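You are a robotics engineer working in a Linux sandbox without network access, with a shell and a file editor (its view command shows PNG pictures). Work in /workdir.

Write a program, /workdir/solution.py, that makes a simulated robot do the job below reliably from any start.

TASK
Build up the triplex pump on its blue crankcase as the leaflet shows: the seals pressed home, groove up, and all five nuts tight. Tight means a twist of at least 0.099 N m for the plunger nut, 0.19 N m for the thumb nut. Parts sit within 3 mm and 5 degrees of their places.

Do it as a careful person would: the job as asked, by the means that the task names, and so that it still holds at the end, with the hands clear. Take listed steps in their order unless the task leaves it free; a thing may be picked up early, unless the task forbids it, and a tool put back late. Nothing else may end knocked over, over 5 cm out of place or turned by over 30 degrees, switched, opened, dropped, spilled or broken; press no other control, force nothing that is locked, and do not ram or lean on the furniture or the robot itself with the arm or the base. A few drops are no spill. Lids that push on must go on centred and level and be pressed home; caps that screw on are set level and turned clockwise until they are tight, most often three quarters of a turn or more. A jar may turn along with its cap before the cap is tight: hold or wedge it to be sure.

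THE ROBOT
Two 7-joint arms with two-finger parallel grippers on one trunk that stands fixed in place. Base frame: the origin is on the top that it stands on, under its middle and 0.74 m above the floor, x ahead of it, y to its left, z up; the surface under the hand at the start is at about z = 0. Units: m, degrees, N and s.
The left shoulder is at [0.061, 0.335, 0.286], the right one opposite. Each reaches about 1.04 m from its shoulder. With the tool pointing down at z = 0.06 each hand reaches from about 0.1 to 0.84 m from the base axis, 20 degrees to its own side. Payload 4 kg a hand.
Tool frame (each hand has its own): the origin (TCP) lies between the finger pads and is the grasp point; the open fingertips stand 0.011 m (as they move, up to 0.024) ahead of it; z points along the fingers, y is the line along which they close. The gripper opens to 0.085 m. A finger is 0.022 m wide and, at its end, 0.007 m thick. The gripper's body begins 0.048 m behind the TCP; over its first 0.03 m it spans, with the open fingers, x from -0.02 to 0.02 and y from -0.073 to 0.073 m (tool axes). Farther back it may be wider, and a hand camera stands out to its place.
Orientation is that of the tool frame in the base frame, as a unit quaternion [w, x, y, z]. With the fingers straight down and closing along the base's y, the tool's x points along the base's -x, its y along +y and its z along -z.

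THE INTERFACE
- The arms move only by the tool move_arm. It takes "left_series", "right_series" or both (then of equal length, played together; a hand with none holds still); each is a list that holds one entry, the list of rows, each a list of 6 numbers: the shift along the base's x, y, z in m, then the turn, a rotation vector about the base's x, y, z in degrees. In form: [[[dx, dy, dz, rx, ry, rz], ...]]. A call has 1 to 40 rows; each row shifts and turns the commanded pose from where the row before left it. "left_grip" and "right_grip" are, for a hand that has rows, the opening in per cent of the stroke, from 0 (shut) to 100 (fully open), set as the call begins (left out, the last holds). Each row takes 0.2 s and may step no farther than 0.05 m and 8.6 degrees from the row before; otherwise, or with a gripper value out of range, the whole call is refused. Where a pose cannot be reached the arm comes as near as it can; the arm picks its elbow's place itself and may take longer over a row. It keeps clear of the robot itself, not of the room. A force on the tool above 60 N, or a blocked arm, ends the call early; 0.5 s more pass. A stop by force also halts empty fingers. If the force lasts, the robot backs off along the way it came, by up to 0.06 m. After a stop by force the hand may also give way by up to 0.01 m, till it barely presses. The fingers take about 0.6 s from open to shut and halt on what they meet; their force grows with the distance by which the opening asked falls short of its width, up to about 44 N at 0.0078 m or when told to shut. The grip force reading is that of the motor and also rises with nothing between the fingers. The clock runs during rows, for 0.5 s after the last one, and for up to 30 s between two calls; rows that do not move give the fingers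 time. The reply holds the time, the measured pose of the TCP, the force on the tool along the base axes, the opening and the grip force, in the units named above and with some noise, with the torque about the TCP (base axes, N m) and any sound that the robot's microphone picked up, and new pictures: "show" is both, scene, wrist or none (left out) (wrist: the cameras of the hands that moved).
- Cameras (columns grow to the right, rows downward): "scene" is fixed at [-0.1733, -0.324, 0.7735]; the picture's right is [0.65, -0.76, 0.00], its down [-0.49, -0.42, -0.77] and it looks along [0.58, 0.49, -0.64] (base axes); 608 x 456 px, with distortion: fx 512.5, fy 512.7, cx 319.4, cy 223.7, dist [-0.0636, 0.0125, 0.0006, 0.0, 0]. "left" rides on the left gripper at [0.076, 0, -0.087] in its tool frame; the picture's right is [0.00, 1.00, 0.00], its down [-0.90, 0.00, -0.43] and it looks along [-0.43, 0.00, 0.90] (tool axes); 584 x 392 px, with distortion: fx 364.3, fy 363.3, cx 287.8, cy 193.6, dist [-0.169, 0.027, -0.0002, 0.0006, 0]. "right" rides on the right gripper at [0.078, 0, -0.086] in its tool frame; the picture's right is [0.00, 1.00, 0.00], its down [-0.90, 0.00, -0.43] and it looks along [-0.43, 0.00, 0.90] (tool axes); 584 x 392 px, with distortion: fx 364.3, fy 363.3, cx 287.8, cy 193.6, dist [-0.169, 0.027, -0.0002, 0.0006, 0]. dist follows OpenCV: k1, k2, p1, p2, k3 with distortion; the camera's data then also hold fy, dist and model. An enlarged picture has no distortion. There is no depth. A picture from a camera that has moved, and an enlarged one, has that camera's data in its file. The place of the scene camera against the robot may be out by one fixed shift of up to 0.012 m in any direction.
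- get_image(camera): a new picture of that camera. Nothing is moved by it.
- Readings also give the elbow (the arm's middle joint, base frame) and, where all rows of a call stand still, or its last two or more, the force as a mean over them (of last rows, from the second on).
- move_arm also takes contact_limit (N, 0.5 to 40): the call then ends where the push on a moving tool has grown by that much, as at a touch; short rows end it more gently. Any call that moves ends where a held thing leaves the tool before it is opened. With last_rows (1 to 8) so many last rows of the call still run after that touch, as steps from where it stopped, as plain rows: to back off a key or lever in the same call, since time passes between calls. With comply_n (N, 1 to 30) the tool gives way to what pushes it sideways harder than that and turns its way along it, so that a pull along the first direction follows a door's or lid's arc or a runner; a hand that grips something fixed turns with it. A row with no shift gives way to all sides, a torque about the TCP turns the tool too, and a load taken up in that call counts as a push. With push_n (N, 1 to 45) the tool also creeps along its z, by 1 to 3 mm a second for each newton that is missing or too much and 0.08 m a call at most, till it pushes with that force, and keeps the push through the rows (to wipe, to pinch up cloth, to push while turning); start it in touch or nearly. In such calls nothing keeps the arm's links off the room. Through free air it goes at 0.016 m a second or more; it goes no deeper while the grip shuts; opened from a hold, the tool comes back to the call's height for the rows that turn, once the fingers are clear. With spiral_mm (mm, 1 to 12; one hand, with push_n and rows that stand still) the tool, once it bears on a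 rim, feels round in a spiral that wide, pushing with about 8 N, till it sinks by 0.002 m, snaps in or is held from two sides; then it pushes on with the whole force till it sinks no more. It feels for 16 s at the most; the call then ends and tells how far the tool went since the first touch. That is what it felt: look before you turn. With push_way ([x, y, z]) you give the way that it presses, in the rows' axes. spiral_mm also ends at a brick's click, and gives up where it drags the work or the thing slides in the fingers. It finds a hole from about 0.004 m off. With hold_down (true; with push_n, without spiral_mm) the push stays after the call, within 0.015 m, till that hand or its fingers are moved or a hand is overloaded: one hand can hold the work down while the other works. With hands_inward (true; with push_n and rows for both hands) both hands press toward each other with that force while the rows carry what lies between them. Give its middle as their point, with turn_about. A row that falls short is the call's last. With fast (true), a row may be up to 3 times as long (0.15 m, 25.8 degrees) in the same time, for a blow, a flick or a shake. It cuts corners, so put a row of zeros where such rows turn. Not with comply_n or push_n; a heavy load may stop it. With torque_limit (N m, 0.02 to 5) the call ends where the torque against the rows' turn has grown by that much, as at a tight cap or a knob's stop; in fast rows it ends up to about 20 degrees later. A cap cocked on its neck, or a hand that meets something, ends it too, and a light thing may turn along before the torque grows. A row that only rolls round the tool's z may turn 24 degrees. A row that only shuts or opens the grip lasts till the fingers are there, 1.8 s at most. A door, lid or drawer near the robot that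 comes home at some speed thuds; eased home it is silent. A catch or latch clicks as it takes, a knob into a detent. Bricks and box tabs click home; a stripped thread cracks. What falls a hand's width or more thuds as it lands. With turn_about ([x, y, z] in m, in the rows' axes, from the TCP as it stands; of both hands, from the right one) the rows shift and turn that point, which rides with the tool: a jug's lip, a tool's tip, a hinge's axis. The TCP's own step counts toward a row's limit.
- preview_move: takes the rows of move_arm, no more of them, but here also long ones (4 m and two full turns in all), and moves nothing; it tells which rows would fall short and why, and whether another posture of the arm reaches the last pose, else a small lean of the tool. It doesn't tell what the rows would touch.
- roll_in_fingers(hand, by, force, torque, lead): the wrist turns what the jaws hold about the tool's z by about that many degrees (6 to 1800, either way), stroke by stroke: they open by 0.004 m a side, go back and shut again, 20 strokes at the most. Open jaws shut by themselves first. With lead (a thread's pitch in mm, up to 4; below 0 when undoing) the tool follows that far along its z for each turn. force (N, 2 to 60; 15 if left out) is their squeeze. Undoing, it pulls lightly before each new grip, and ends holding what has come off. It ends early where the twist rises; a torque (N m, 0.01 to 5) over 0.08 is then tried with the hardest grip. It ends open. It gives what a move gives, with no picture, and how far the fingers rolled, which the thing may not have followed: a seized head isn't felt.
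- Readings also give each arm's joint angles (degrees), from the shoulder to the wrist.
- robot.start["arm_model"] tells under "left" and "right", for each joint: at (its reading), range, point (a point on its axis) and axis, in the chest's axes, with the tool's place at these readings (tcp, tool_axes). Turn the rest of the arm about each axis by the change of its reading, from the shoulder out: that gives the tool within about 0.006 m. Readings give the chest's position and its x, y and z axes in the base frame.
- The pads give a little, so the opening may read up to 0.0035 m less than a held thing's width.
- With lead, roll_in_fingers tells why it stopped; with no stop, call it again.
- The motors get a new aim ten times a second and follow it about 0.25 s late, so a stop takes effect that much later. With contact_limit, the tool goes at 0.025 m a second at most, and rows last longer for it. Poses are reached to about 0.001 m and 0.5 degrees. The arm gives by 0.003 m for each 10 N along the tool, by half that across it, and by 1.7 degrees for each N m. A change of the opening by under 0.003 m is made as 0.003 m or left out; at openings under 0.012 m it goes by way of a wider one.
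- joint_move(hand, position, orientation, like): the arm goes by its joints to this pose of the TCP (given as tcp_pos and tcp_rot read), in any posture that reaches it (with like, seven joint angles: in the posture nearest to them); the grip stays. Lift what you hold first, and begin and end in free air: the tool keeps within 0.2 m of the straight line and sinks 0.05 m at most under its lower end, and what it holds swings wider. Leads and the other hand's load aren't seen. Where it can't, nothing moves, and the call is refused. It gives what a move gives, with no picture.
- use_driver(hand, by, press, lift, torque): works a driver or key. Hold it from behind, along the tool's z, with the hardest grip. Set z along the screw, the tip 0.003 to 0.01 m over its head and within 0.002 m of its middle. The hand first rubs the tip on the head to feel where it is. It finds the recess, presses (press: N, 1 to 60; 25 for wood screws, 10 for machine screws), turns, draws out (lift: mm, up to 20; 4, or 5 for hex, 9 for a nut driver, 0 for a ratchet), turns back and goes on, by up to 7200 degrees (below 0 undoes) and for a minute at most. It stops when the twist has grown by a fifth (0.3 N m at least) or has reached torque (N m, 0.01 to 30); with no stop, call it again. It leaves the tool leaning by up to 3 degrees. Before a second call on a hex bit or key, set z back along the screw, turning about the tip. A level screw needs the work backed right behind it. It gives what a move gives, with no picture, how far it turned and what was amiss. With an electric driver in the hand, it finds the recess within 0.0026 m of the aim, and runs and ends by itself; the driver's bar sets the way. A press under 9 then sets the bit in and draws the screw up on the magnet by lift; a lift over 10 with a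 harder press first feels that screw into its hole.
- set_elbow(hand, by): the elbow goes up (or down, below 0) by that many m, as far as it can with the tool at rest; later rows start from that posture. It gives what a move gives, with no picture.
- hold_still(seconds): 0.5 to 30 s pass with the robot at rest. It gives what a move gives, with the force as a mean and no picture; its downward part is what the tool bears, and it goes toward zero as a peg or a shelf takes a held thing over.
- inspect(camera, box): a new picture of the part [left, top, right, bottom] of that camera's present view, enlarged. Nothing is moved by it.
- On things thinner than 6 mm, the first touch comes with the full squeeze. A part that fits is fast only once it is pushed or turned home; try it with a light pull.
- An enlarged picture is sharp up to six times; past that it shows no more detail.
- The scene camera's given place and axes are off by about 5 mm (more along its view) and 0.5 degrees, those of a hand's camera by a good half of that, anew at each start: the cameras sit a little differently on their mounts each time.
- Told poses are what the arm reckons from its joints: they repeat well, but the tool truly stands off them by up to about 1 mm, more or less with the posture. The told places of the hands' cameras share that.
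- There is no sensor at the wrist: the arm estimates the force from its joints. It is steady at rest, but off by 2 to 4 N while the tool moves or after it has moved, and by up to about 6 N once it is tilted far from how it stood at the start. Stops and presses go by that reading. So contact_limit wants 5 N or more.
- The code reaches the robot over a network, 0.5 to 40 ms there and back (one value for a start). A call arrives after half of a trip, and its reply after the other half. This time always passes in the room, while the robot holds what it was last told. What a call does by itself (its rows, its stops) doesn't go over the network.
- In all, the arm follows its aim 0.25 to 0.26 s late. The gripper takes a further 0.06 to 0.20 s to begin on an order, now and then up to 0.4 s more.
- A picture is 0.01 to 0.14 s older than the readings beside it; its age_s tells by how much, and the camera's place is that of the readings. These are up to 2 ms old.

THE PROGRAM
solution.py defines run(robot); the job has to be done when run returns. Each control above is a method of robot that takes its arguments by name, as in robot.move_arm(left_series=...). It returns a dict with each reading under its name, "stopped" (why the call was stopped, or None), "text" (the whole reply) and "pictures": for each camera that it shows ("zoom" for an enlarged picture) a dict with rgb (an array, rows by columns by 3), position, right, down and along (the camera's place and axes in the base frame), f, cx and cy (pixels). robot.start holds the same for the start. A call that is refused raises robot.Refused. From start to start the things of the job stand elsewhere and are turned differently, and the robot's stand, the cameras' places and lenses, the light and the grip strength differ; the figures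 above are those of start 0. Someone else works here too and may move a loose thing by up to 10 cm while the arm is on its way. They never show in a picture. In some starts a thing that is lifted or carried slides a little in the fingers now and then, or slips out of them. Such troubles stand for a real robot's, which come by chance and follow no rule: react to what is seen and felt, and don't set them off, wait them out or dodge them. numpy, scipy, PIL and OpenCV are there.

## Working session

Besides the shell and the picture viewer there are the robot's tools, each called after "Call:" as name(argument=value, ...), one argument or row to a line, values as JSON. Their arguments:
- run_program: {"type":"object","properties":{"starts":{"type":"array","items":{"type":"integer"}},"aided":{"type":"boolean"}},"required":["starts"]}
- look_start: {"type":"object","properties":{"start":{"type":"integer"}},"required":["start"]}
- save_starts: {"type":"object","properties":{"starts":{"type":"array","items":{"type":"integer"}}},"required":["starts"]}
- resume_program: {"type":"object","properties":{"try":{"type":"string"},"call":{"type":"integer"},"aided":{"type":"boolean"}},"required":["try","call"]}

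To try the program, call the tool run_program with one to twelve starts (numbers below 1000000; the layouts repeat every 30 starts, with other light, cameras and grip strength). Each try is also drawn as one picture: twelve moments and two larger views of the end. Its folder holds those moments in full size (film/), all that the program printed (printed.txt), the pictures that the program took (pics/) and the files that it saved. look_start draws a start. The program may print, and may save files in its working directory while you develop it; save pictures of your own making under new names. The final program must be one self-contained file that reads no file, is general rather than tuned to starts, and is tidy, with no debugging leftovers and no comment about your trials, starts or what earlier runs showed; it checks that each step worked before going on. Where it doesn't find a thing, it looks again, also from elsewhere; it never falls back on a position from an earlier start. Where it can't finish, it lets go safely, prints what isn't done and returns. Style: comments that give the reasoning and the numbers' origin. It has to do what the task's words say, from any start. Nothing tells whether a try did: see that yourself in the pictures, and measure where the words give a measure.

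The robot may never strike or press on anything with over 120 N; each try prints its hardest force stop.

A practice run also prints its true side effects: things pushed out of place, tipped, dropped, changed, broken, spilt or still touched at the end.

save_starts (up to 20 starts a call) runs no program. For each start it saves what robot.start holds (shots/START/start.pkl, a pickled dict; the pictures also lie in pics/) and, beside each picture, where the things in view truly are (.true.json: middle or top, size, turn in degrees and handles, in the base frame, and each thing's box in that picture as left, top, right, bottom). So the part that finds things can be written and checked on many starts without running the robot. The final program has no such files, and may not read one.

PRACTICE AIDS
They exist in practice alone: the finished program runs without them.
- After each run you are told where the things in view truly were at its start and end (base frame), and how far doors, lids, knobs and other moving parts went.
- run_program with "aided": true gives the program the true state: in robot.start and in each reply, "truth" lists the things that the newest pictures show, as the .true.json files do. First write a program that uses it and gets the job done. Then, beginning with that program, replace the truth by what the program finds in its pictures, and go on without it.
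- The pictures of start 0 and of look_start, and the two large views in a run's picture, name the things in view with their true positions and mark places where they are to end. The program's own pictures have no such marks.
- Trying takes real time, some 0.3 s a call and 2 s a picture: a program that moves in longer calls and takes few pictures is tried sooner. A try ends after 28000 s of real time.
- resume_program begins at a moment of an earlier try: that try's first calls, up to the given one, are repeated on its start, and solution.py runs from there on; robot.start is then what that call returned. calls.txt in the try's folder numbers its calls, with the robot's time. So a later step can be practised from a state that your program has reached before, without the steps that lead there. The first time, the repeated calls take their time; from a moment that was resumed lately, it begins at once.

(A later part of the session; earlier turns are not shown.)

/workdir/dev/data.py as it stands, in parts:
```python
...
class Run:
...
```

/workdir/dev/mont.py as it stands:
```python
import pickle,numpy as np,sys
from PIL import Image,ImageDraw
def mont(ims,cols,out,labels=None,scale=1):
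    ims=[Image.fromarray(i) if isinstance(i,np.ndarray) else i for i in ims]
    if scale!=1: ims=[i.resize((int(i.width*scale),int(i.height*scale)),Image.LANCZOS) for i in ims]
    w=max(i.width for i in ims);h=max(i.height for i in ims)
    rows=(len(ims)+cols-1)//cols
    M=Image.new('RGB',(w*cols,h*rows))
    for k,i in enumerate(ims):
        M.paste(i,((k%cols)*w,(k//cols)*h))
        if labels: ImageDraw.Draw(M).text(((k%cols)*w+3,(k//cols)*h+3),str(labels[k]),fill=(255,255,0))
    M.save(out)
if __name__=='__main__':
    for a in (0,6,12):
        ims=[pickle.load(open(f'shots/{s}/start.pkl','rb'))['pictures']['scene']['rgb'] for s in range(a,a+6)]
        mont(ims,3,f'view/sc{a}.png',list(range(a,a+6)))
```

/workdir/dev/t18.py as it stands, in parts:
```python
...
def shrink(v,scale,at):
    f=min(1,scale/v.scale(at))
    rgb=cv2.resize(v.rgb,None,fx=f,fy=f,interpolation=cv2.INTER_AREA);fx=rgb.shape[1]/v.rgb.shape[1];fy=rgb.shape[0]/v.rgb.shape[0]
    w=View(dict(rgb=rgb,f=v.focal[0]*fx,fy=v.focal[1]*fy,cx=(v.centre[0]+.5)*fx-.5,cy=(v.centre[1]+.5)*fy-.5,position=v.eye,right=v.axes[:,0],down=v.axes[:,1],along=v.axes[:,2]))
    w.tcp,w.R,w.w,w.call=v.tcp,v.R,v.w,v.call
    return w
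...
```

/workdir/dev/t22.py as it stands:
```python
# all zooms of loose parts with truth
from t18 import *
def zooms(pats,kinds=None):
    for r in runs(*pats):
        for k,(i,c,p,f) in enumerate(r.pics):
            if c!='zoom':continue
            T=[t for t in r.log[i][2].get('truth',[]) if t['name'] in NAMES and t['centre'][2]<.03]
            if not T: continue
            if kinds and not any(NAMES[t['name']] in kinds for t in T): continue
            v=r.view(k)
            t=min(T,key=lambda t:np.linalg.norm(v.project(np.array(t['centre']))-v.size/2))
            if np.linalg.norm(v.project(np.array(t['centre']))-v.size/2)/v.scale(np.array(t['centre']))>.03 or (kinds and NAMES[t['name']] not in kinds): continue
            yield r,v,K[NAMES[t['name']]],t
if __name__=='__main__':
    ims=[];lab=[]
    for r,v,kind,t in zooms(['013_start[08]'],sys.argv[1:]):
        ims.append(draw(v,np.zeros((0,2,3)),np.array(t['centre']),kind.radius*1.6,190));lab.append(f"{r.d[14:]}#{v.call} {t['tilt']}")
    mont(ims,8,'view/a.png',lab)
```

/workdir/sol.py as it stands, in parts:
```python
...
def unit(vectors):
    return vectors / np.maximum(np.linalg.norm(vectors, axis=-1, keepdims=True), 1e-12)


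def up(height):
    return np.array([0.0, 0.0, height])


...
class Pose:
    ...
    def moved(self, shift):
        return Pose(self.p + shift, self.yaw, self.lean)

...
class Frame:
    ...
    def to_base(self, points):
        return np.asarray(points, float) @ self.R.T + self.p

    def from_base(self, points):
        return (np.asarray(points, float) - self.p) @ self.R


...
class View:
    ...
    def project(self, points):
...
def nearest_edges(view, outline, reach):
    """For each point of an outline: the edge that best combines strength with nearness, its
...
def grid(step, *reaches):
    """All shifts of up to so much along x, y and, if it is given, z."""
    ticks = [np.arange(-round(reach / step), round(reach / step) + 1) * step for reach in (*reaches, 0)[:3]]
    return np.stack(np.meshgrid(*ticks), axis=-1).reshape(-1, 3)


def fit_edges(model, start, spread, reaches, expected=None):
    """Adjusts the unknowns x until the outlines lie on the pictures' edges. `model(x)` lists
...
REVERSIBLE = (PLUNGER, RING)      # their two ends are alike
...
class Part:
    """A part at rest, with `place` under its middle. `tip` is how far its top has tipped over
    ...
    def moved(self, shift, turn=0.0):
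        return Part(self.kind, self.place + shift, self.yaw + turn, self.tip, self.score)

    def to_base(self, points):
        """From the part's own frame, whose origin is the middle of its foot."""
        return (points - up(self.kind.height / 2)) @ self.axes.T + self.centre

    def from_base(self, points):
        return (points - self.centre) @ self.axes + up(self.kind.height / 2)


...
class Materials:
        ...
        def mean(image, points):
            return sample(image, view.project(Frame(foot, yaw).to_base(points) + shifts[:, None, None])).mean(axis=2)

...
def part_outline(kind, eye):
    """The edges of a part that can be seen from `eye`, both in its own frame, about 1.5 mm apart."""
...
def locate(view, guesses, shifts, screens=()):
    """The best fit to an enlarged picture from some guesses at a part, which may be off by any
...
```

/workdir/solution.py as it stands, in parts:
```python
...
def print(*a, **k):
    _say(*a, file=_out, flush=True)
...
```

```bash
cd /workdir && cat > dev/t30.py <<'EOF'
from data import *
for name in sys.argv[1].split(','):
    r=Run(name);side=r.side;n0=0;print(name)
    for i,(n,a,o) in enumerate(r.log):
        if n=='roll_in_fingers':
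            p=np.array(o[side+'_tcp_pos']);T=[t for t in o.get('truth',[]) if 'nut' in t['name'] and np.hypot(*(np.array(t['centre'])-p)[:2])<.005]
            print(i,f"z{p[2]*1000:.1f} by{a['by']} T{a['torque']} F{a['force']} -> {o['fingers rolled']:.0f}/{o['strokes']} j3 {o[side+'_joint angles'][2]:.0f}",[(t['centre'][2],t['yaw']) for t in T],(o['stopped'] or '')[:50]);n0+=1
            if n0>int(sys.argv[2]):break
EOF
python3 dev/t30.py 014_start1,014_start13 21;python3 dev/t30.py 014_start4,012_start1 17; grep -n -B3 -A3 set_elbow /tmp/src_v1/*.py runs/011_start0/solution.py | head -30; grep -h 'set_e' runs/011_start*/debug.txt | head -5 | cut -c1-200
```

```text
014_start1
146 z123.7 by720 T0.18 F20 -> 720/6 j3 -44 [(0.1, 165.0)] 
148 z121.4 by720 T0.18 F20 -> 720/6 j3 -45 [(0.097, 165.0)] 
150 z118.3 by720 T0.18 F20 -> 720/6 j3 -44 [(0.095, 166.0)] 
152 z118.6 by720 T0.18 F20 -> 184/5 j3 -68 [(0.094, 142.0)] the twist at the wrist rose to the torque asked fo
154 z118.3 by120 T0.18 F20 -> 120/2 j3 -82 [(0.094, 141.0)] 
156 z116.6 by720 T0.18 F20 -> 0/2 j3 -34 [(0.094, 141.0)] the twist at the wrist rose to the torque asked fo
158 z117.6 by120 T0.18 F20 -> 120/3 j3 -59 [(0.094, 139.0)] 
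160 z116.8 by720 T0.18 F20 -> 30/2 j3 -68 [(0.094, 139.0)] the twist at the wrist rose to the torque asked fo
162 z117.0 by120 T0.18 F20 -> 51/3 j3 -58 [(0.094, 139.0)] the twist at the wrist rose to the torque asked fo
164 z117.0 by120 T0.18 F20 -> 2/2 j3 -59 [(0.094, 139.0)] the twist at the wrist rose to the torque asked fo
190 z124.9 by720 T0.18 F20 -> 1/1 j3 -20 [(0.094, 139.0)] the grip shut on nothing
192 z125.1 by720 T0.18 F20 -> 171/4 j3 -49 [(0.094, 139.0)] the grip shut on nothing
194 z124.8 by720 T0.18 F20 -> 170/2 j3 -44 [(0.094, 139.0)] the grip shut on nothing
196 z125.1 by720 T0.18 F20 -> 180/3 j3 -45 [(0.094, 139.0)] the grip shut on nothing
198 z124.8 by720 T0.18 F20 -> 170/2 j3 -40 [(0.094, 139.0)] the grip shut on nothing
200 z124.8 by720 T0.18 F20 -> 181/4 j3 -41 [(0.094, 139.0)] it turns too hard, or the strokes slip, at about 0
202 z118.3 by720 T0.18 F20 -> 31/2 j3 -32 [(0.094, 138.0)] the twist at the wrist rose to the torque asked fo
204 z118.4 by120 T0.18 F20 -> 120/2 j3 -61 [(0.094, 138.0)] 
206 z118.2 by720 T0.18 F20 -> 263/4 j3 -37 [(0.094, 136.0)] the twist at the wrist rose to the torque asked fo
208 z116.2 by120 T0.18 F20 -> 2/2 j3 -38 [(0.094, 136.0)] the twist at the wrist rose to the torque asked fo
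224 z116.6 by720 T0.18 F20 -> 2/2 j3 -37 [(0.094, 136.0)] the twist at the wrist rose to the torque asked fo
226 z117.3 by120 T0.18 F20 -> 120/2 j3 -68 [(0.094, 136.0)] 
014_start13
255 z122.9 by720 T0.18 F20 -> 720/6 j3 -33 [(0.099, -90.0)] 
257 z120.0 by720 T0.18 F20 -> 720/6 j3 -33 [(0.097, -89.0)] 
259 z117.3 by720 T0.18 F20 -> 720/6 j3 -34 [(0.094, -90.0)] 
261 z118.5 by720 T0.18 F20 -> 543/9 j3 -69 [(0.094, -106.0)] the twist at the wrist rose to the torque asked fo
263 z116.2 by120 T0.18 F20 -> 120/3 j3 -77 [(0.094, -107.0)] 
265 z118.7 by720 T0.18 F20 -> 421/5 j3 -46 [(0.094, -110.0)] the twist at the wrist rose to the torque asked fo
267 z116.3 by120 T0.12 F20 -> 1/2 j3 -46 [(0.094, -110.0)] the twist at the wrist rose to the torque asked fo
295 z123.0 by720 T0.18 F20 -> 720/6 j3 -41 [(0.099, -3.0)] 
297 z119.3 by720 T0.18 F20 -> 720/6 j3 -42 [(0.097, -4.0)] 
299 z117.1 by720 T0.18 F20 -> 720/6 j3 -40 [(0.094, -5.0)] 
301 z118.5 by720 T0.18 F20 -> 398/8 j3 -58 [(0.094, -18.0)] 
303 z117.3 by720 T0.18 F20 -> 206/6 j3 2 [(0.094, -20.0)] the twist at the wrist rose to the torque asked fo
305 z116.3 by120 T0.18 F20 -> 120/2 j3 -24 [(0.094, -21.0)] 
307 z116.3 by720 T0.18 F20 -> 30/2 j3 -33 [(0.094, -21.0)] the twist at the wrist rose to the torque asked fo
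309 z116.3 by120 T0.18 F20 -> 120/3 j3 -70 [(0.094, -22.0)] 
311 z116.4 by720 T0.18 F20 -> 18/2 j3 -30 [(0.094, -22.0)] the twist at the wrist rose to the torque asked fo
313 z116.9 by120 T0.18 F20 -> 120/3 j3 -64 [(0.094, -22.0)] 
014_start4
214 z122.7 by720 T0.18 F20 -> 720/6 j3 19 [(0.1, 32.0)] 
216 z120.7 by720 T0.18 F20 -> 720/6 j3 18 [(0.097, 32.0)] 
218 z118.5 by720 T0.18 F20 -> 720/6 j3 18 [(0.095, 31.0)] 
220 z118.1 by720 T0.18 F20 -> 21/2 j3 26 [(0.094, 1.0)] the twist at the wrist rose to the torque asked fo
222 z117.8 by120 T0.18 F20 -> 2/2 j3 27 [(0.094, 0.0)] the twist at the wrist rose to the torque asked fo
238 z117.3 by720 T0.18 F20 -> 2/2 j3 21 [(0.094, 0.0)] the twist at the wrist rose to the torque asked fo
240 z117.1 by120 T0.18 F20 -> 23/2 j3 28 [(0.094, -1.0)] the twist at the wrist rose to the torque asked fo
268 z123.5 by720 T0.18 F20 -> 720/6 j3 26 [(0.099, -147.0)] 
270 z121.5 by720 T0.18 F20 -> 720/6 j3 25 [(0.097, -148.0)] 
272 z118.1 by720 T0.18 F20 -> 720/7 j3 24 [(0.094, -149.0)] 
274 z118.9 by720 T0.18 F20 -> 2/2 j3 26 [(0.094, -155.0)] the twist at the wrist rose to the torque asked fo
276 z118.4 by120 T0.18 F20 -> 2/2 j3 27 [(0.094, -155.0)] the twist at the wrist rose to the torque asked fo
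308 z123.5 by720 T0.18 F20 -> 720/6 j3 32 [(0.099, 150.0)] 
310 z121.6 by720 T0.18 F20 -> 720/6 j3 31 [(0.097, 150.0)] 
312 z119.0 by720 T0.18 F20 -> 720/6 j3 31 [(0.094, 149.0)] 
314 z118.6 by720 T0.18 F20 -> 2/2 j3 34 [(0.094, 141.0)] the twist at the wrist rose to the torque asked fo
316 z118.3 by120 T0.18 F20 -> 1/2 j3 34 [(0.094, 140.0)] the twist at the wrist rose to the torque asked fo
012_start1
110 z121.7 by720 T0.18 F20 -> 720/6 j3 -43 [(0.1, 164.0)] 
112 z118.0 by720 T0.18 F20 -> 720/6 j3 -45 [(0.097, 165.0)] 
114 z117.8 by720 T0.18 F20 -> 720/6 j3 -46 [(0.095, 165.0)] 
116 z116.6 by720 T0.18 F20 -> 12/2 j3 -52 [(0.094, 143.0)] the twist at the wrist rose to the torque asked fo
132 z121.4 by720 T0.18 F20 -> 720/6 j3 -40 [(0.099, -152.0)] 
134 z118.8 by720 T0.18 F20 -> 720/6 j3 -40 [(0.097, -153.0)] 
136 z117.9 by720 T0.18 F20 -> 720/6 j3 -40 [(0.094, -154.0)] 
138 z117.0 by720 T0.18 F20 -> 27/2 j3 -32 [(0.094, -165.0)] the twist at the wrist rose to the torque asked fo
155 z120.8 by720 T0.18 F20 -> 720/6 j3 -53 [(0.099, 15.0)] 
157 z119.2 by720 T0.18 F20 -> 720/6 j3 -52 [(0.097, 14.0)] 
159 z115.3 by720 T0.18 F20 -> 720/6 j3 -51 [(0.094, 14.0)] 
161 z116.3 by720 T0.18 F20 -> 2/2 j3 -55 [(0.094, 4.0)] the twist at the wrist rose to the torque asked fo
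308 z145.0 by720 T0.3 F20 -> 720/6 j3 -41 [(0.121, 134.0)] 
310 z142.0 by720 T0.3 F20 -> 720/6 j3 -41 [(0.118, 135.0)] 
312 z140.2 by720 T0.3 F20 -> 720/6 j3 -41 [(0.116, 134.0)] 
314 z138.6 by720 T0.3 F20 -> 11/2 j3 -46 [(0.116, 116.0)] the twist at the wrist rose to the torque asked fo
330 z144.2 by720 T0.3 F20 -> 720/6 j3 -54 [(0.121, -164.0)] 
332 z143.1 by720 T0.3 F20 -> 720/6 j3 -54 [(0.118, -165.0)] 
/tmp/src_v1/60_arm.py-114-    def lift_elbow(self):
/tmp/src_v1/60_arm.py-115-        """Turning the tool lets the elbow sag sideways; the reach is reckoned with it upright."""
/tmp/src_v1/60_arm.py-116-        if np.linalg.norm(self.read("elbow") - upright_elbow(self.side, self.pose)) > 0.12:
/tmp/src_v1/60_arm.py:117:            self.take(self.robot.set_elbow(hand=self.side, by=0.3))
/tmp/src_v1/60_arm.py-118-
/tmp/src_v1/60_arm.py-119-    def rise(self, height, opening=None, step=ROW_SHIFT):
/tmp/src_v1/60_arm.py-120-        return self.follow(straight(self.pose, self.pose.at_height(max(height, self.pose.p[2])), step), opening)
--
runs/011_start0/solution.py-537-    def lift_elbow(self):
runs/011_start0/solution.py-538-        """Turning the tool lets the elbow sag sideways; the reach is reckoned with it upright."""
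runs/011_start0/solution.py-539-        if abs(self.read("joint angles")[2]) > 35:
runs/011_start0/solution.py:540:            self.take(self.robot.set_elbow(hand=self.side, by=0.3))
runs/011_start0/solution.py-541-
runs/011_start0/solution.py-542-    def draw_in(self):
runs/011_start0/solution.py-543-        """Rises and comes back from over the leaflet, since a move by the joints may sink."""
   #14 set_e l t27.8 p[0.3235 0.1681 0.207 ] F[-1.3  2.1 -1. ] Tz-0.09 w0.0852 q[-12  13 -51 117  12  55 125] 
   #17 set_e l t32.5 p[ 0.4907 -0.0821  0.3099] F[-1.1  2.5 -0.3] Tz0.2 w0.0852 q[ 22  40 -15  57 -20  83  89] 
   #12 set_e l t25.4 p[0.3738 0.1827 0.2068] F[ 1.   1.1 -0.4] Tz-0.06 w0.0851 q[ 10  13 -18 112   5  55  39] 
   #19 set_e l t37.6 p[ 0.2426 -0.0648  0.31  ] F[ 2.  -1.7 -1.4] Tz-0.21 w0.0851 q[ 37  27 -15  80 -20  87 117] 
   #24 set_e l t47.3 p[0.1428 0.5483 0.31  ] F[ 0.4  2.5 -1.9] Tz-0.18 w0.0851 q[ -5  -8  89 114 -17  83 128] 
```

```bash
cd /workdir && cat > dev/t19.py <<'EOF'
# joint fit of section corners
from t22 import *
data={}
for r,v,kind,t in zooms(['012_start*','013_*','014_*'],sys.argv[1:]):
    c=np.array(t['centre'])*[1,1,0]
    if np.linalg.norm(np.array(t['centre'])-v.tcp)<.04 or (np.hypot(*(c-v.tcp)[:2])>.03 and v.tcp[2]<.12):continue
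    w=shrink(v,4900,c)
    gs=[Part(kind,c,t['yaw']+s,90) for s in (90,-90)] if t['tilt']==90 else [Part(kind,c,0,180 if t['tilt']>90 and kind not in REVERSIBLE else 0)]
    f=locate(w,gs,grid(.0005,.004,.004))
    if f.share>.3:data.setdefault(kind,[]).append((w,f.part))
ims=[]
for kind,L in data.items():
    L=[l for l in L if l[1].tip][:6]+[l for l in L if not l[1].tip][::2][:14];sec=np.array(kind.section,float)/1000;n=len(sec)
    O=[]
    for v,p in L:
        o=part_outline(kind,p.from_base(v.eye));rz=np.stack([np.hypot(o[:,0,0],o[:,0,1]),o[:,0,2]],1)
        d=np.linalg.norm(rz[:,None]-sec[None],axis=-1);idx=np.where((d.min(1)<1e-6)&(abs(o[:,1,2]-o[:,0,2])<1e-9),d.argmin(1),n);O.append((o,idx))
    def model(x):
        D=x[:2*n+2].reshape(n+1,2)
        for (v,p),(o,idx),s in zip(L,O,x[2*n+2:].reshape(-1,3)):
            q=o+unit(o*[1,1,0])*D[idx,0][:,None,None]+up(1)*D[idx,1][:,None,None]
            yield v,p.moved(s-up(p.place[2])).to_base(q)
    sp=np.array([[.0004,.00002 if z in(0,kind.height) else .0004] for r_,z in sec.round(6)]+[[.0004,1e-5]]).ravel()
    x,sh=fit_edges(model,np.zeros(2*n+2+3*len(L)),np.r_[sp,[.001,.001,.0001]*len(L)],(3,2,2,1.5,1.5))
    M=list(model(x));found=np.concatenate([(lambda e:e[2]&(np.linalg.norm(e[0]-v.project(o[:,0]),axis=1)<.8))(nearest_edges(v,o,2)) for v,o in M]);I=np.concatenate([i for o,i in O])
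    print(kind.name,len(L),round(sh,2),*[f"({a*1000:.2f},{b*1000:.2f}):{found[I==k].mean() if (I==k).any() else 0:.1f}" for k,(a,b) in enumerate(sec+x[:2*n].reshape(n,2))],'flank',round((kind.radius+x[2*n])*1000,2),found[I==n].mean().round(1))
EOF
python3 dev/t19.py 'plunger nut' 'thumb nut'; cat dev/t20.py | cut -c1-260
```

```text
plunger nut 20 0.68 (0.00,10.00):0.0 (4.44,9.92):0.7 (4.33,1.12):0.8 (5.13,-0.00):0.7 (7.66,-0.01):0.7 (8.01,0.42):0.6 (8.36,1.93):0.5 (8.37,10.00):0.7 (8.05,11.54):0.7 (6.56,13.02):0.9 (0.00,13.00):0.0 flank 8.34 0.6
thumb nut 13 0.7 (4.32,0.69):0.8 (5.13,-0.01):0.7 (8.51,0.00):0.7 (8.83,3.96):0.7 (12.58,3.94):0.8 (13.31,4.88):0.7 (13.31,12.97):0.6 (12.59,14.00):0.8 (4.62,14.01):0.7 (4.34,13.61):0.7 flank 13.0 nan
from t18 import *
from types import SimpleNamespace as NS
res={};ims=[]
for r,v,kind,t,held in hovers(sys.argv[1:]):
    if not held: continue
    c=np.array(t['centre']);arm=NS(p=v.tcp,R=v.R);lean=Pose.nearest_to(v.tcp,v.R).lean
    nom=Hold.of(Part(kind,up(0)),grip_pose(Part(kind,up(0)),0,round(lean)))
    if t['tilt']>90: nom=Hold(kind,nom.centre,nom.lean+180)
    h,s=nom.measured(shrink(v,7000,c),arm);tr=(c-v.tcp)@v.R
    res.setdefault(kind.name,[]).append(f"{r.d[14:]:>2}#{v.call} slid{((h.centre-nom.centre)*1000).round(1)} err{((h.centre-tr)*1000).round(1)} lean {wrap(h.lean-lean,180):.1f} tilt {t['tilt']} sh {s:.2f}")
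for k,L in res.items(): print(k,*L,sep='\n  ')/workdir/dev/t19.py:26: RuntimeWarning: Mean of empty slice.
  print(kind.name,len(L),round(sh,2),*[f"({a*1000:.2f},{b*1000:.2f}):{found[I==k].mean() if (I==k).any() else 0:.1f}" for k,(a,b) in enumerate(sec+x[:2*n].reshape(n,2))],'flank',round((kind.radius+x[2*n])*1000,2),found[I==n].mean().round(1))
numpy/_core/_methods.py:144: RuntimeWarning: invalid value encountered in scalar divide
  ret = ret.dtype.type(ret / rcount)
```

```bash
cd /workdir && ls && wc -l src/*.py && cat src/10_base.py src/20_view.py
```

```text
build.sh
dev
pics
runs
shots
sol.py
solution.py
src
start0
view
  152 src/10_base.py
   73 src/20_view.py
   96 src/25_edges.py
   71 src/30_case.py
  172 src/40_parts.py
  106 src/45_shape.py
  192 src/50_space.py
  150 src/60_arm.py
  128 src/65_grip.py
  259 src/70_work.py
  210 src/80_job.py
 1609 total
"""Builds up the triplex pump in the leaflet's order: plungers, plunger nuts, brass rings,
seals, manifold, thumb nuts.

Everything is found with the hand cameras. They are first calibrated on the bolted-down
crankcase; each part is then located just before it is gripped, measured again in the fingers,
led home by touch, and checked on its seat. Lengths are in metres, angles in degrees.
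"""
import re
from collections import namedtuple
from contextlib import suppress
from functools import lru_cache
from itertools import islice

import cv2
import numpy as np
from scipy.spatial import cKDTree
from scipy.spatial.transform import Rotation

# ---------------------------------------------------------------------------------------------
# The pump. Sizes were measured on the parts with calibrated pictures and by touch.
# Crankcase frame: origin on the bench under the middle rod, x along the row of rods, z up.

DECK_Z = 0.048                    # the grey deck that plungers and rings stand on
DECK_HALF = (0.0895, 0.0256)
PLATE_Z = 0.006                   # the dark plate that is bolted to the bench
PLATE_HALF = (0.121, 0.0627)
ROD_XS, ROD_TOP = (-0.04, 0.0, 0.04), 0.098
STUD_XS, STUD_TOP = (-0.078, 0.078), 0.1225
ROD_RADIUS = 0.0039               # rods and studs are both M8
ROD_END_RADIUS = 0.0029           # the flat inside the chamfer of their ends
BOSS_RADIUS, BOSS_Z = 0.010, 0.058
PITCH = 0.00125

# ---------------------------------------------------------------------------------------------
# The robot. Link lengths are those of its arm model.

UPPER_ARM, FOREARM, WRIST_TO_TCP = 0.4208, 0.3143, 0.3095
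SHOULDERS = {"left": np.array([0.06, 0.33, 0.2858]), "right": np.array([0.06, -0.33, 0.2858])}
STROKE = 0.085
CAMERA_IN_TOOL = np.array([0.077, 0.0, -0.0865])
CAMERA_SLANT = 25.7               # between the camera's axis and the tool's z


class Trouble(Exception):
    """A step did not work out; the message says which and how."""


# ---------------------------------------------------------------------------------------------
# Geometry

def about(axis, degrees):
    """Matrix of a turn about the x, y or z axis."""
    c, s = np.cos(np.radians(degrees)), np.sin(np.radians(degrees))
    i, j = {"x": (1, 2), "y": (2, 0), "z": (0, 1)}[axis]
    matrix = np.eye(3)
    matrix[i, i], matrix[i, j], matrix[j, i], matrix[j, j] = c, -s, s, c
    return matrix


def wrap(degrees, period=360.0):
    return (degrees + period / 2) % period - period / 2


def bearing(vector):
    return float(np.degrees(np.arctan2(vector[1], vector[0])))


def unit(vectors):
    return vectors / np.maximum(np.linalg.norm(vectors, axis=-1, keepdims=True), 1e-12)


def up(height):
    return np.array([0.0, 0.0, height])


def turn_between(start, end):
    """Rotation vector (degrees, base axes) that leads from one orientation to another."""
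    return Rotation.from_matrix(end @ start.T).as_rotvec(degrees=True)


class Pose:
    """A pose of the tool. With no lean it points straight down and its camera looks toward
    `yaw`; a positive lean swings the fingertips that way, about the line the jaws close along."""

    def __init__(self, position, yaw, lean=0.0):
        self.p, self.yaw, self.lean = np.array(position, float), float(yaw), float(lean)
        self.R = about("z", yaw) @ about("y", -lean) @ np.diag([-1.0, 1.0, -1.0])

    def moved(self, shift):
        return Pose(self.p + shift, self.yaw, self.lean)

    def at_height(self, z):
        return self.moved(up(z - self.p[2]))

    def backed(self, distance):
        return self.moved(-distance * self.R[:, 2])

    @staticmethod
    def nearest_to(position, axes):
        """The pose that leaves out the little sideways tilt which measured axes have."""
        yaw = bearing(axes[:, 1]) - 90
        ahead = axes[:, 2] @ about("z", yaw)
        return Pose(position, yaw, bearing([-ahead[2], ahead[0]]))

    @staticmethod
    def viewing(point, yaw, lean, distance):
        """The pose whose camera has `point` in the middle of its picture."""
        pose = Pose(point, yaw, lean)
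        sight = about("y", -CAMERA_SLANT)[:, 2]
        return pose.moved(-pose.R @ (CAMERA_IN_TOOL + distance * sight))


class Frame:
    """Where an upright thing stands: the middle of its foot, and its turn."""

    def __init__(self, position, yaw=0.0):
        self.p, self.yaw = np.array(position, float), float(yaw)
        self.R = about("z", yaw)

    def to_base(self, points):
        return np.asarray(points, float) @ self.R.T + self.p

    def from_base(self, points):
        return (np.asarray(points, float) - self.p) @ self.R


def posture(side, pose):
    """Joint angles for a pose with the elbow straight up, or None if the arm is too short."""
    wrist = pose.p - WRIST_TO_TCP * pose.R[:, 2] - SHOULDERS[side]
    cosine = (wrist @ wrist - UPPER_ARM ** 2 - FOREARM ** 2) / (2 * UPPER_ARM * FOREARM)
    if abs(cosine) > 1:
        return None
    elbow = np.arccos(cosine)
    shoulder = (np.arctan2(np.hypot(wrist[0], wrist[1]), wrist[2])
                - np.arctan2(FOREARM * np.sin(elbow), UPPER_ARM + FOREARM * cosine))
    forearm = about("z", bearing(wrist)) @ about("y", np.degrees(shoulder + elbow))
    rest = forearm.T @ pose.R @ np.diag([-1.0, -1.0, 1.0])
    mirror = 1 if side == "left" else -1
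    return np.array([-mirror * bearing(wrist), np.degrees(shoulder), 0.0, np.degrees(elbow),
                     mirror * bearing(rest[:, 2]), np.degrees(np.arccos(np.clip(rest[2, 2], -1, 1))),
                     mirror * bearing([-rest[2, 0], rest[2, 1]])])


def in_reach(side, pose, slack=0.0):
    """Whether all joints keep a margin to their ends. The margins are widest where the arm
    would be near stretched, lean over backward, swing its elbow to spare the wrist, or have the
    wrist so straight that it flips; poses that are only passed through may use up a share
    `slack` of them."""
    q = posture(side, pose)
    low = np.array([-160, -12, 0, 22, -110, 28, -155]) - slack * np.array([5, 15, 0, 6, 30, 6, 12])
    high = np.array([160, 110, 0, 142.5, 110, 110, 155]) + slack * np.array([5, 0, 0, 1, 30, 4, 12])
    return q is not None and bool(np.all((low <= q) & (q <= high)))

# ---------------------------------------------------------------------------------------------
# Pictures

FAINTEST_EDGE = 3.0               # contrast per pixel; the cameras' grain stays below it


class View:
    """A picture and its camera. `mount` corrects the camera's told place: a shift and a small
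    rotation vector (radians), both in the camera's own axes."""

    def __init__(self, picture, mount=np.zeros(6)):
        self.rgb = picture["rgb"]
        self.size = np.array(self.rgb.shape[1::-1])
        self.focal = np.array([picture["f"], picture.get("fy", picture["f"])])
        self.centre = np.array([picture["cx"], picture["cy"]])
        self.dist = np.array(picture.get("dist", np.zeros(5)), float)
        self.told_eye = np.array(picture["position"], float)
        self.told_axes = np.column_stack([picture["right"], picture["down"], picture["along"]])
        self.set_mount(mount)
        self.hidden = np.zeros(self.rgb.shape[:2], bool)
        # The square root evens out edge contrast between shadow and highlight.
        self.soft = cv2.GaussianBlur(np.sqrt(self.rgb.astype(np.float32) * 255), (0, 0), 0.8)

    def set_mount(self, mount):
        self.eye = self.told_eye + self.told_axes @ mount[:3]
        self.axes = self.told_axes @ Rotation.from_rotvec(mount[3:]).as_matrix()

    def project(self, points):
        local = (np.asarray(points, float) - self.eye) @ self.axes
        depth = np.maximum(local[..., 2], 1e-4)
        x, y = local[..., 0] / depth, local[..., 1] / depth
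        k1, k2, p1, p2, _ = self.dist
        r2 = np.minimum(x * x + y * y, 2.0)       # the lens model folds back far outside the picture
        gain = 1 + k1 * r2 + k2 * r2 * r2
        bent = np.stack([x * gain + 2 * p1 * x * y + p2 * (r2 + 2 * x * x),
                         y * gain + p1 * (r2 + 2 * y * y) + 2 * p2 * x * y], axis=-1)
        return bent * self.focal + self.centre

    def on_plane(self, pixels, z):
        """The points at height z that these pixels look at."""
        flat = (np.asarray(pixels, float).reshape(-1, 1, 2) - self.centre) / self.focal
        flat = cv2.undistortPoints(flat, np.eye(3), self.dist).reshape(-1, 2)
        rays = np.column_stack([flat, np.ones(len(flat))]) @ self.axes.T
        return self.eye + rays * ((z - self.eye[2]) / np.minimum(rays[:, 2:], -1e-3))

    def hide(self, points):
        """Marks the convex body with these corners as being in the way."""
        hull = cv2.convexHull(np.clip(self.project(points), -4000, 4000).astype(np.int32))
        self.hidden |= cv2.fillConvexPoly(np.zeros(self.hidden.shape, np.uint8), hull, 1) > 0

    def inside(self, pixels, margin=0):
        return np.all((pixels >= margin) & (pixels <= self.size - 1 - margin), axis=-1)

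    def scale(self, point):
        """Pixels per metre at a point."""
        return self.focal[0] / max((np.asarray(point) - self.eye) @ self.axes[:, 2], 1e-3)

    def box_around(self, point, radius):
        """The picture-shaped box that holds a ball; it is enlarged six times at most."""
        half = np.clip(radius * self.scale(point) / self.size[1], 1 / 12, 0.5) * self.size
        middle = np.clip(self.project(point), half, self.size - half)
        return [int(round(v)) for v in (*(middle - half), *(middle + half))]


def sample(image, pixels):
    """Values of an image at pixels (any shape by 2); 0 outside."""
    flat = np.asarray(pixels, np.float32).reshape(-1, 2)
    padded = np.pad(flat, ((0, -len(flat) % 1024), (0, 0))).reshape(-1, 1024, 2)
    if not len(flat):
        return np.zeros(pixels.shape[:-1] + image.shape[2:])
    values = cv2.remap(image, padded[..., 0], padded[..., 1], cv2.INTER_LINEAR)
    return values.reshape(-1, *image.shape[2:])[:len(flat)].reshape(pixels.shape[:-1] + image.shape[2:])
```

```bash
cd /workdir && cat src/80_job.py
```

```text
# ---------------------------------------------------------------------------------------------
# The job

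# Where each part's foot belongs, in the crankcase frame and in the leaflet's order.
Seat = namedtuple("Seat", "kind x z")
SEATS = [Seat(kind, x, z) for kind, xs, z in (
    (PLUNGER, ROD_XS, DECK_Z), (PLUNGER_NUT, ROD_XS, DECK_Z + PLUNGER.height), (RING, ROD_XS, DECK_Z),
    (SEAL, ROD_XS, DECK_Z + RING.height), (MANIFOLD, [0.0], BOSS_Z), (THUMB_NUT, STUD_XS, BOSS_Z + EAR_TOP)) for x in xs]

# A nut meets its thread `travel` above its seat. `twist` is well above what the task asks for;
# `least` leaves a fifth to spare, for pads that slide round the nut before they get that far.
Thread = namedtuple("Thread", "travel twist least")
THREADS = {PLUNGER_NUT: Thread(0.007, 0.18, 0.12), THUMB_NUT: Thread(0.0078, 0.30, 0.23)}

CARRY_Z = STUD_TOP + 0.012        # height of a part's foot when it arrives over its seat
LEAD_IN = 12                      # N: enough for the chamfers to lead a part onto its rod
SEATED = 0.0025                   # touch and pictures each tell a height to about 1 mm


class Job(Worker):
    def begin(self):
        self.park(self.spare)
        self.find_crankcase()
        # With the camera looking along the row the jaws close across it, where there is room.
        self.along, self.across = (self.easier_yaw(self.case.yaw + turn) for turn in (0, 90))
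        self.go(Pose(self.case.p + up(LOOK_Z), self.along), STROKE, self.bench.fixed)
        self.case = refit_crankcase(self.arm.look(), self.case)
        print('refit', self.case.p, self.case.yaw, self.along, self.across)
        self.survey()

    def easier_yaw(self, yaw):
        """Of a yaw and its opposite, the one with the wrist nearer the middle of its range."""
        return min((yaw, yaw + 180), key=lambda way: abs(posture(self.main.side, Pose(self.case.p + up(LOOK_Z), way))[6]))

    def part_at(self, seat, high=0.0):
        return Part(seat.kind, self.case.to_base([seat.x, 0, seat.z + high]), self.along)

    def pose_at(self, seat, high):
        """The pose that has the part in the hand so high above its seat."""
        lean = 0.0 if seat.kind in THREADS else self.hold.lean
        return self.hold.pose_for(self.part_at(seat, high).centre, self.along, lean)

    def height_held(self, seat):
        return self.hold.to_base(up(0), self.arm)[2] - seat.z

    def height_seen(self, seat):
        """How far above its seat a look from the side shows the part on its rod, or None if it is not there."""
        arm, part = self.arm, self.part_at(seat)
        yaw = self.along if seat.kind is MANIFOLD else self.across
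        if not self.go(Pose(self.case.to_base([seat.x, 0, LOOK_Z + 0.04 * (seat.kind is MANIFOLD)]), yaw), open_width(seat.kind)):
            raise Trouble("there is no way to the crankcase")
        play = (STUD_TOP if seat.kind in (MANIFOLD, THUMB_NUT) else ROD_TOP + 0.003) - seat.z
        close = arm.look_closely(arm.look(), part.centre + up(play / 2), 0.1 if seat.kind is MANIFOLD else 0.04)
        screens = [other for other in self.bench.built if other.kind in (PLUNGER, PLUNGER_NUT)]
        fits = [locate(close, [self.part_at(seat, high)], grid(0.0005, 0.001, 0.001, 0.001), screens)
                for high in np.arange(0.0, play + 0.001, 0.002)]
        best = max(fits, key=lambda fit: fit.votes)
        print('seen', seat.kind.name, seat.x, (best.part.place - part.place) * 1000, f"{best.votes:.0f} {best.share:.2f}", f"home {fits[0].votes:.0f}")
        return best.part.place[2] - seat.z if best.share > 0.2 else None

    def fetch(self, seat):
        """Brings a part over its seat, upright and in the working arm's fingers."""
        for _ in range(8):
            self.pick(seat.kind)
            if self.arm is self.main and not self.hold.relays():
                if not self.go(self.pose_at(seat, CARRY_Z - seat.z)):
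                    raise Trouble("there is no way to the crankcase")
                self.measure_hold()
                if not self.hold.relays():
                    return
            self.set_aside()
        raise Trouble(f"the {seat.kind.name} cannot be got upright in the fingers")

    def lower(self, seat):
        """Lowers the part by touch. Where it bears on an edge, the hand feels round for the way in."""
        arm, rest = self.arm, THREADS[seat.kind].travel if seat.kind in THREADS else 0.0
        for spiral in (False, True, True):
            if spiral:
                arm.follow([arm.pose] * 2, push_n=LEAD_IN, spiral_mm=4)
                arm.resume()
            arm.sink(self.pose_at(seat, -0.012), LEAD_IN, 0.0025)
            print('lowered', seat.kind.name, seat.x, 'high', round((self.height_held(seat) - rest) * 1000, 1))
            if self.holding() and self.height_held(seat) < rest + 0.003:
                return
        raise Trouble(f"the {seat.kind.name} does not go down onto its seat")

    def press(self, seat):
        """Presses a seal home with the fingertips, which pass the plunger with 2 mm to spare. Push
        fits take 30 N at the most, so the harder press is enough even if no snap is heard."""
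        arm, gap = self.arm, 2 * PLUNGER.radius + 0.004
        on_top = Pose(self.part_at(seat, SEAL.height).place, self.along).backed(fingertip(gap))
        arm.follow(straight(arm.pose, on_top.moved(up(0.01)), 0.01))
        arm.set_jaws(gap)
        for force in (24, 38):
            arm.sink(on_top.moved(up(-0.02)), force, 0.0015)
            print('pressed', force, round((arm.p[2] - on_top.p[2]) * 1000, 1), arm.reply.get('heard'))
            pressed = abs(arm.p[2] - on_top.p[2]) < SEATED
            arm.follow([on_top.moved(up(0.004))])
            if "snap" in arm.heard:
                break
        arm.rise(LOOK_Z, open_width(SEAL), 0.025)
        if not pressed:
            raise Trouble("the seal does not go home")

    def screw(self, seat, high):
        """Runs a nut down from that height, two turns at a time with the hand set true again
        between them. It is tight once the twist has risen twice with next to no turn between."""
        arm, thread = self.arm, THREADS[seat.kind]
        was_tight = False
        for _ in range(10):
            part = self.part_at(seat, max(high, 0.0))
            arm.follow(straight(arm.pose, grip_pose(part, arm.pose.yaw, 0)))
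            twist = thread.twist if high > -1.5 * PITCH else thread.least
            reply = self.robot.roll_in_fingers(hand=arm.side, by=120 if was_tight else 720, force=20, torque=twist, lead=1000 * PITCH)
            arm.take(reply)
            arm.resume()
            high -= reply["fingers rolled"] / 360 * PITCH
            slipping = re.search(r"about ([\d.]+) N m", reply["stopped"] or "")
            tight = "torque asked" in (reply["stopped"] or "") or bool(slipping and float(slipping[1]) >= thread.least)
            if tight and was_tight and (slipping or reply["fingers rolled"] < 45):
                break
            was_tight = tight
        else:
            raise Trouble(f"the {seat.kind.name} does not get tight")
        print('screwed', high / PITCH)
        arm.rise(LOOK_Z, open_width(seat.kind), 0.025)

    def put_on(self, seat, high):
        """Fits a part: a loose one, or the one that already sits so high on its rod."""
        self.arm.heard.clear()
        if high is None:
            self.fetch(seat)
        else:
            part = self.part_at(seat, high)
            pose = grip_pose(part, self.along, 0)
            if not self.go(pose.at_height(max(LOOK_Z, pose.p[2] + 0.04)), open_width(seat.kind)):
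                raise Trouble("there is no way to the crankcase")
            self.grip(part, pose)
        self.lower(seat)
        high = self.height_held(seat)
        self.let_go()
        if seat.kind is SEAL:
            self.press(seat)
        elif seat.kind in THREADS:
            self.screw(seat, high)
        else:
            self.arm.rise(LOOK_Z, step=0.025)

    def recover(self, seat, count):
        """Frees the hand, and finds out where the part has got to. Returns its height if it is on its rod."""
        arm, place = self.arm, self.arm.p * [1, 1, 0]
        if self.holding():
            arm.rise(CARRY_Z + 0.05 if gap(self.part_at(seat), place) < 0.02 else 0.08, step=0.015)
            self.set_aside()
        else:
            self.hold = None
            arm.set_jaws(open_width(seat.kind))
            arm.rise(min(arm.p[2] + 0.09, LOOK_Z + 0.02), step=0.025)
        high = None
        if arm is self.main and np.linalg.norm(place - self.case.p) < 0.15:
            high = self.height_seen(seat)
        if high is None and not self.search(seat.kind, count, [place]) and not self.bench.of_kind(seat.kind):
            places = sorted(self.case.to_base([(x, y, 0) for x, y in SURVEY]), key=lambda spot: np.linalg.norm(spot - place))
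            self.search(seat.kind, 1, places, self.along + 100 * len(self.bench.mistakes))
        return high

    def fit(self, seat, count):
        """Puts a part on its seat and sees that it is there; `count` of its kind are still loose."""
        high, trouble = None, None
        for _ in range(12):
            try:
                if trouble:
                    trouble, high = None, self.recover(seat, count)
                self.put_on(seat, high)
                high = self.height_seen(seat)
                if high is None or high > SEATED:
                    raise Trouble(f"the {seat.kind.name} is not seen on its seat")
                self.bench.build_on(self.part_at(seat))
                return
            except Trouble as error:
                print('TROUBLE', error)
                trouble = error
        raise trouble

    def finish(self):
        """Leaves the hand empty and clear. With no free spot for a part, it is lowered till it rests."""
        with suppress(Trouble):
            if self.holding():
                self.set_aside()
        with suppress(Trouble):
            if self.holding():
                self.arm.sink(self.arm.pose.at_height(0.0), 6, 0.003)
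                self.let_go()
        self.arm.rise(OVER_ALL)


def run(robot):
    job, to_do = Job(robot), list(SEATS)
    try:
        job.begin()
        while to_do:
            job.bench.kinds = {seat.kind for seat in to_do}
            job.fit(to_do[0], sum(seat.kind is to_do[0].kind for seat in to_do))
            del to_do[0]
        print("The pump is built.")
    except (Trouble, robot.Refused) as trouble:
        print(f"Stopped: {trouble}. Not fitted: {', '.join(seat.kind.name for seat in to_do)}.")
    job.finish()
```

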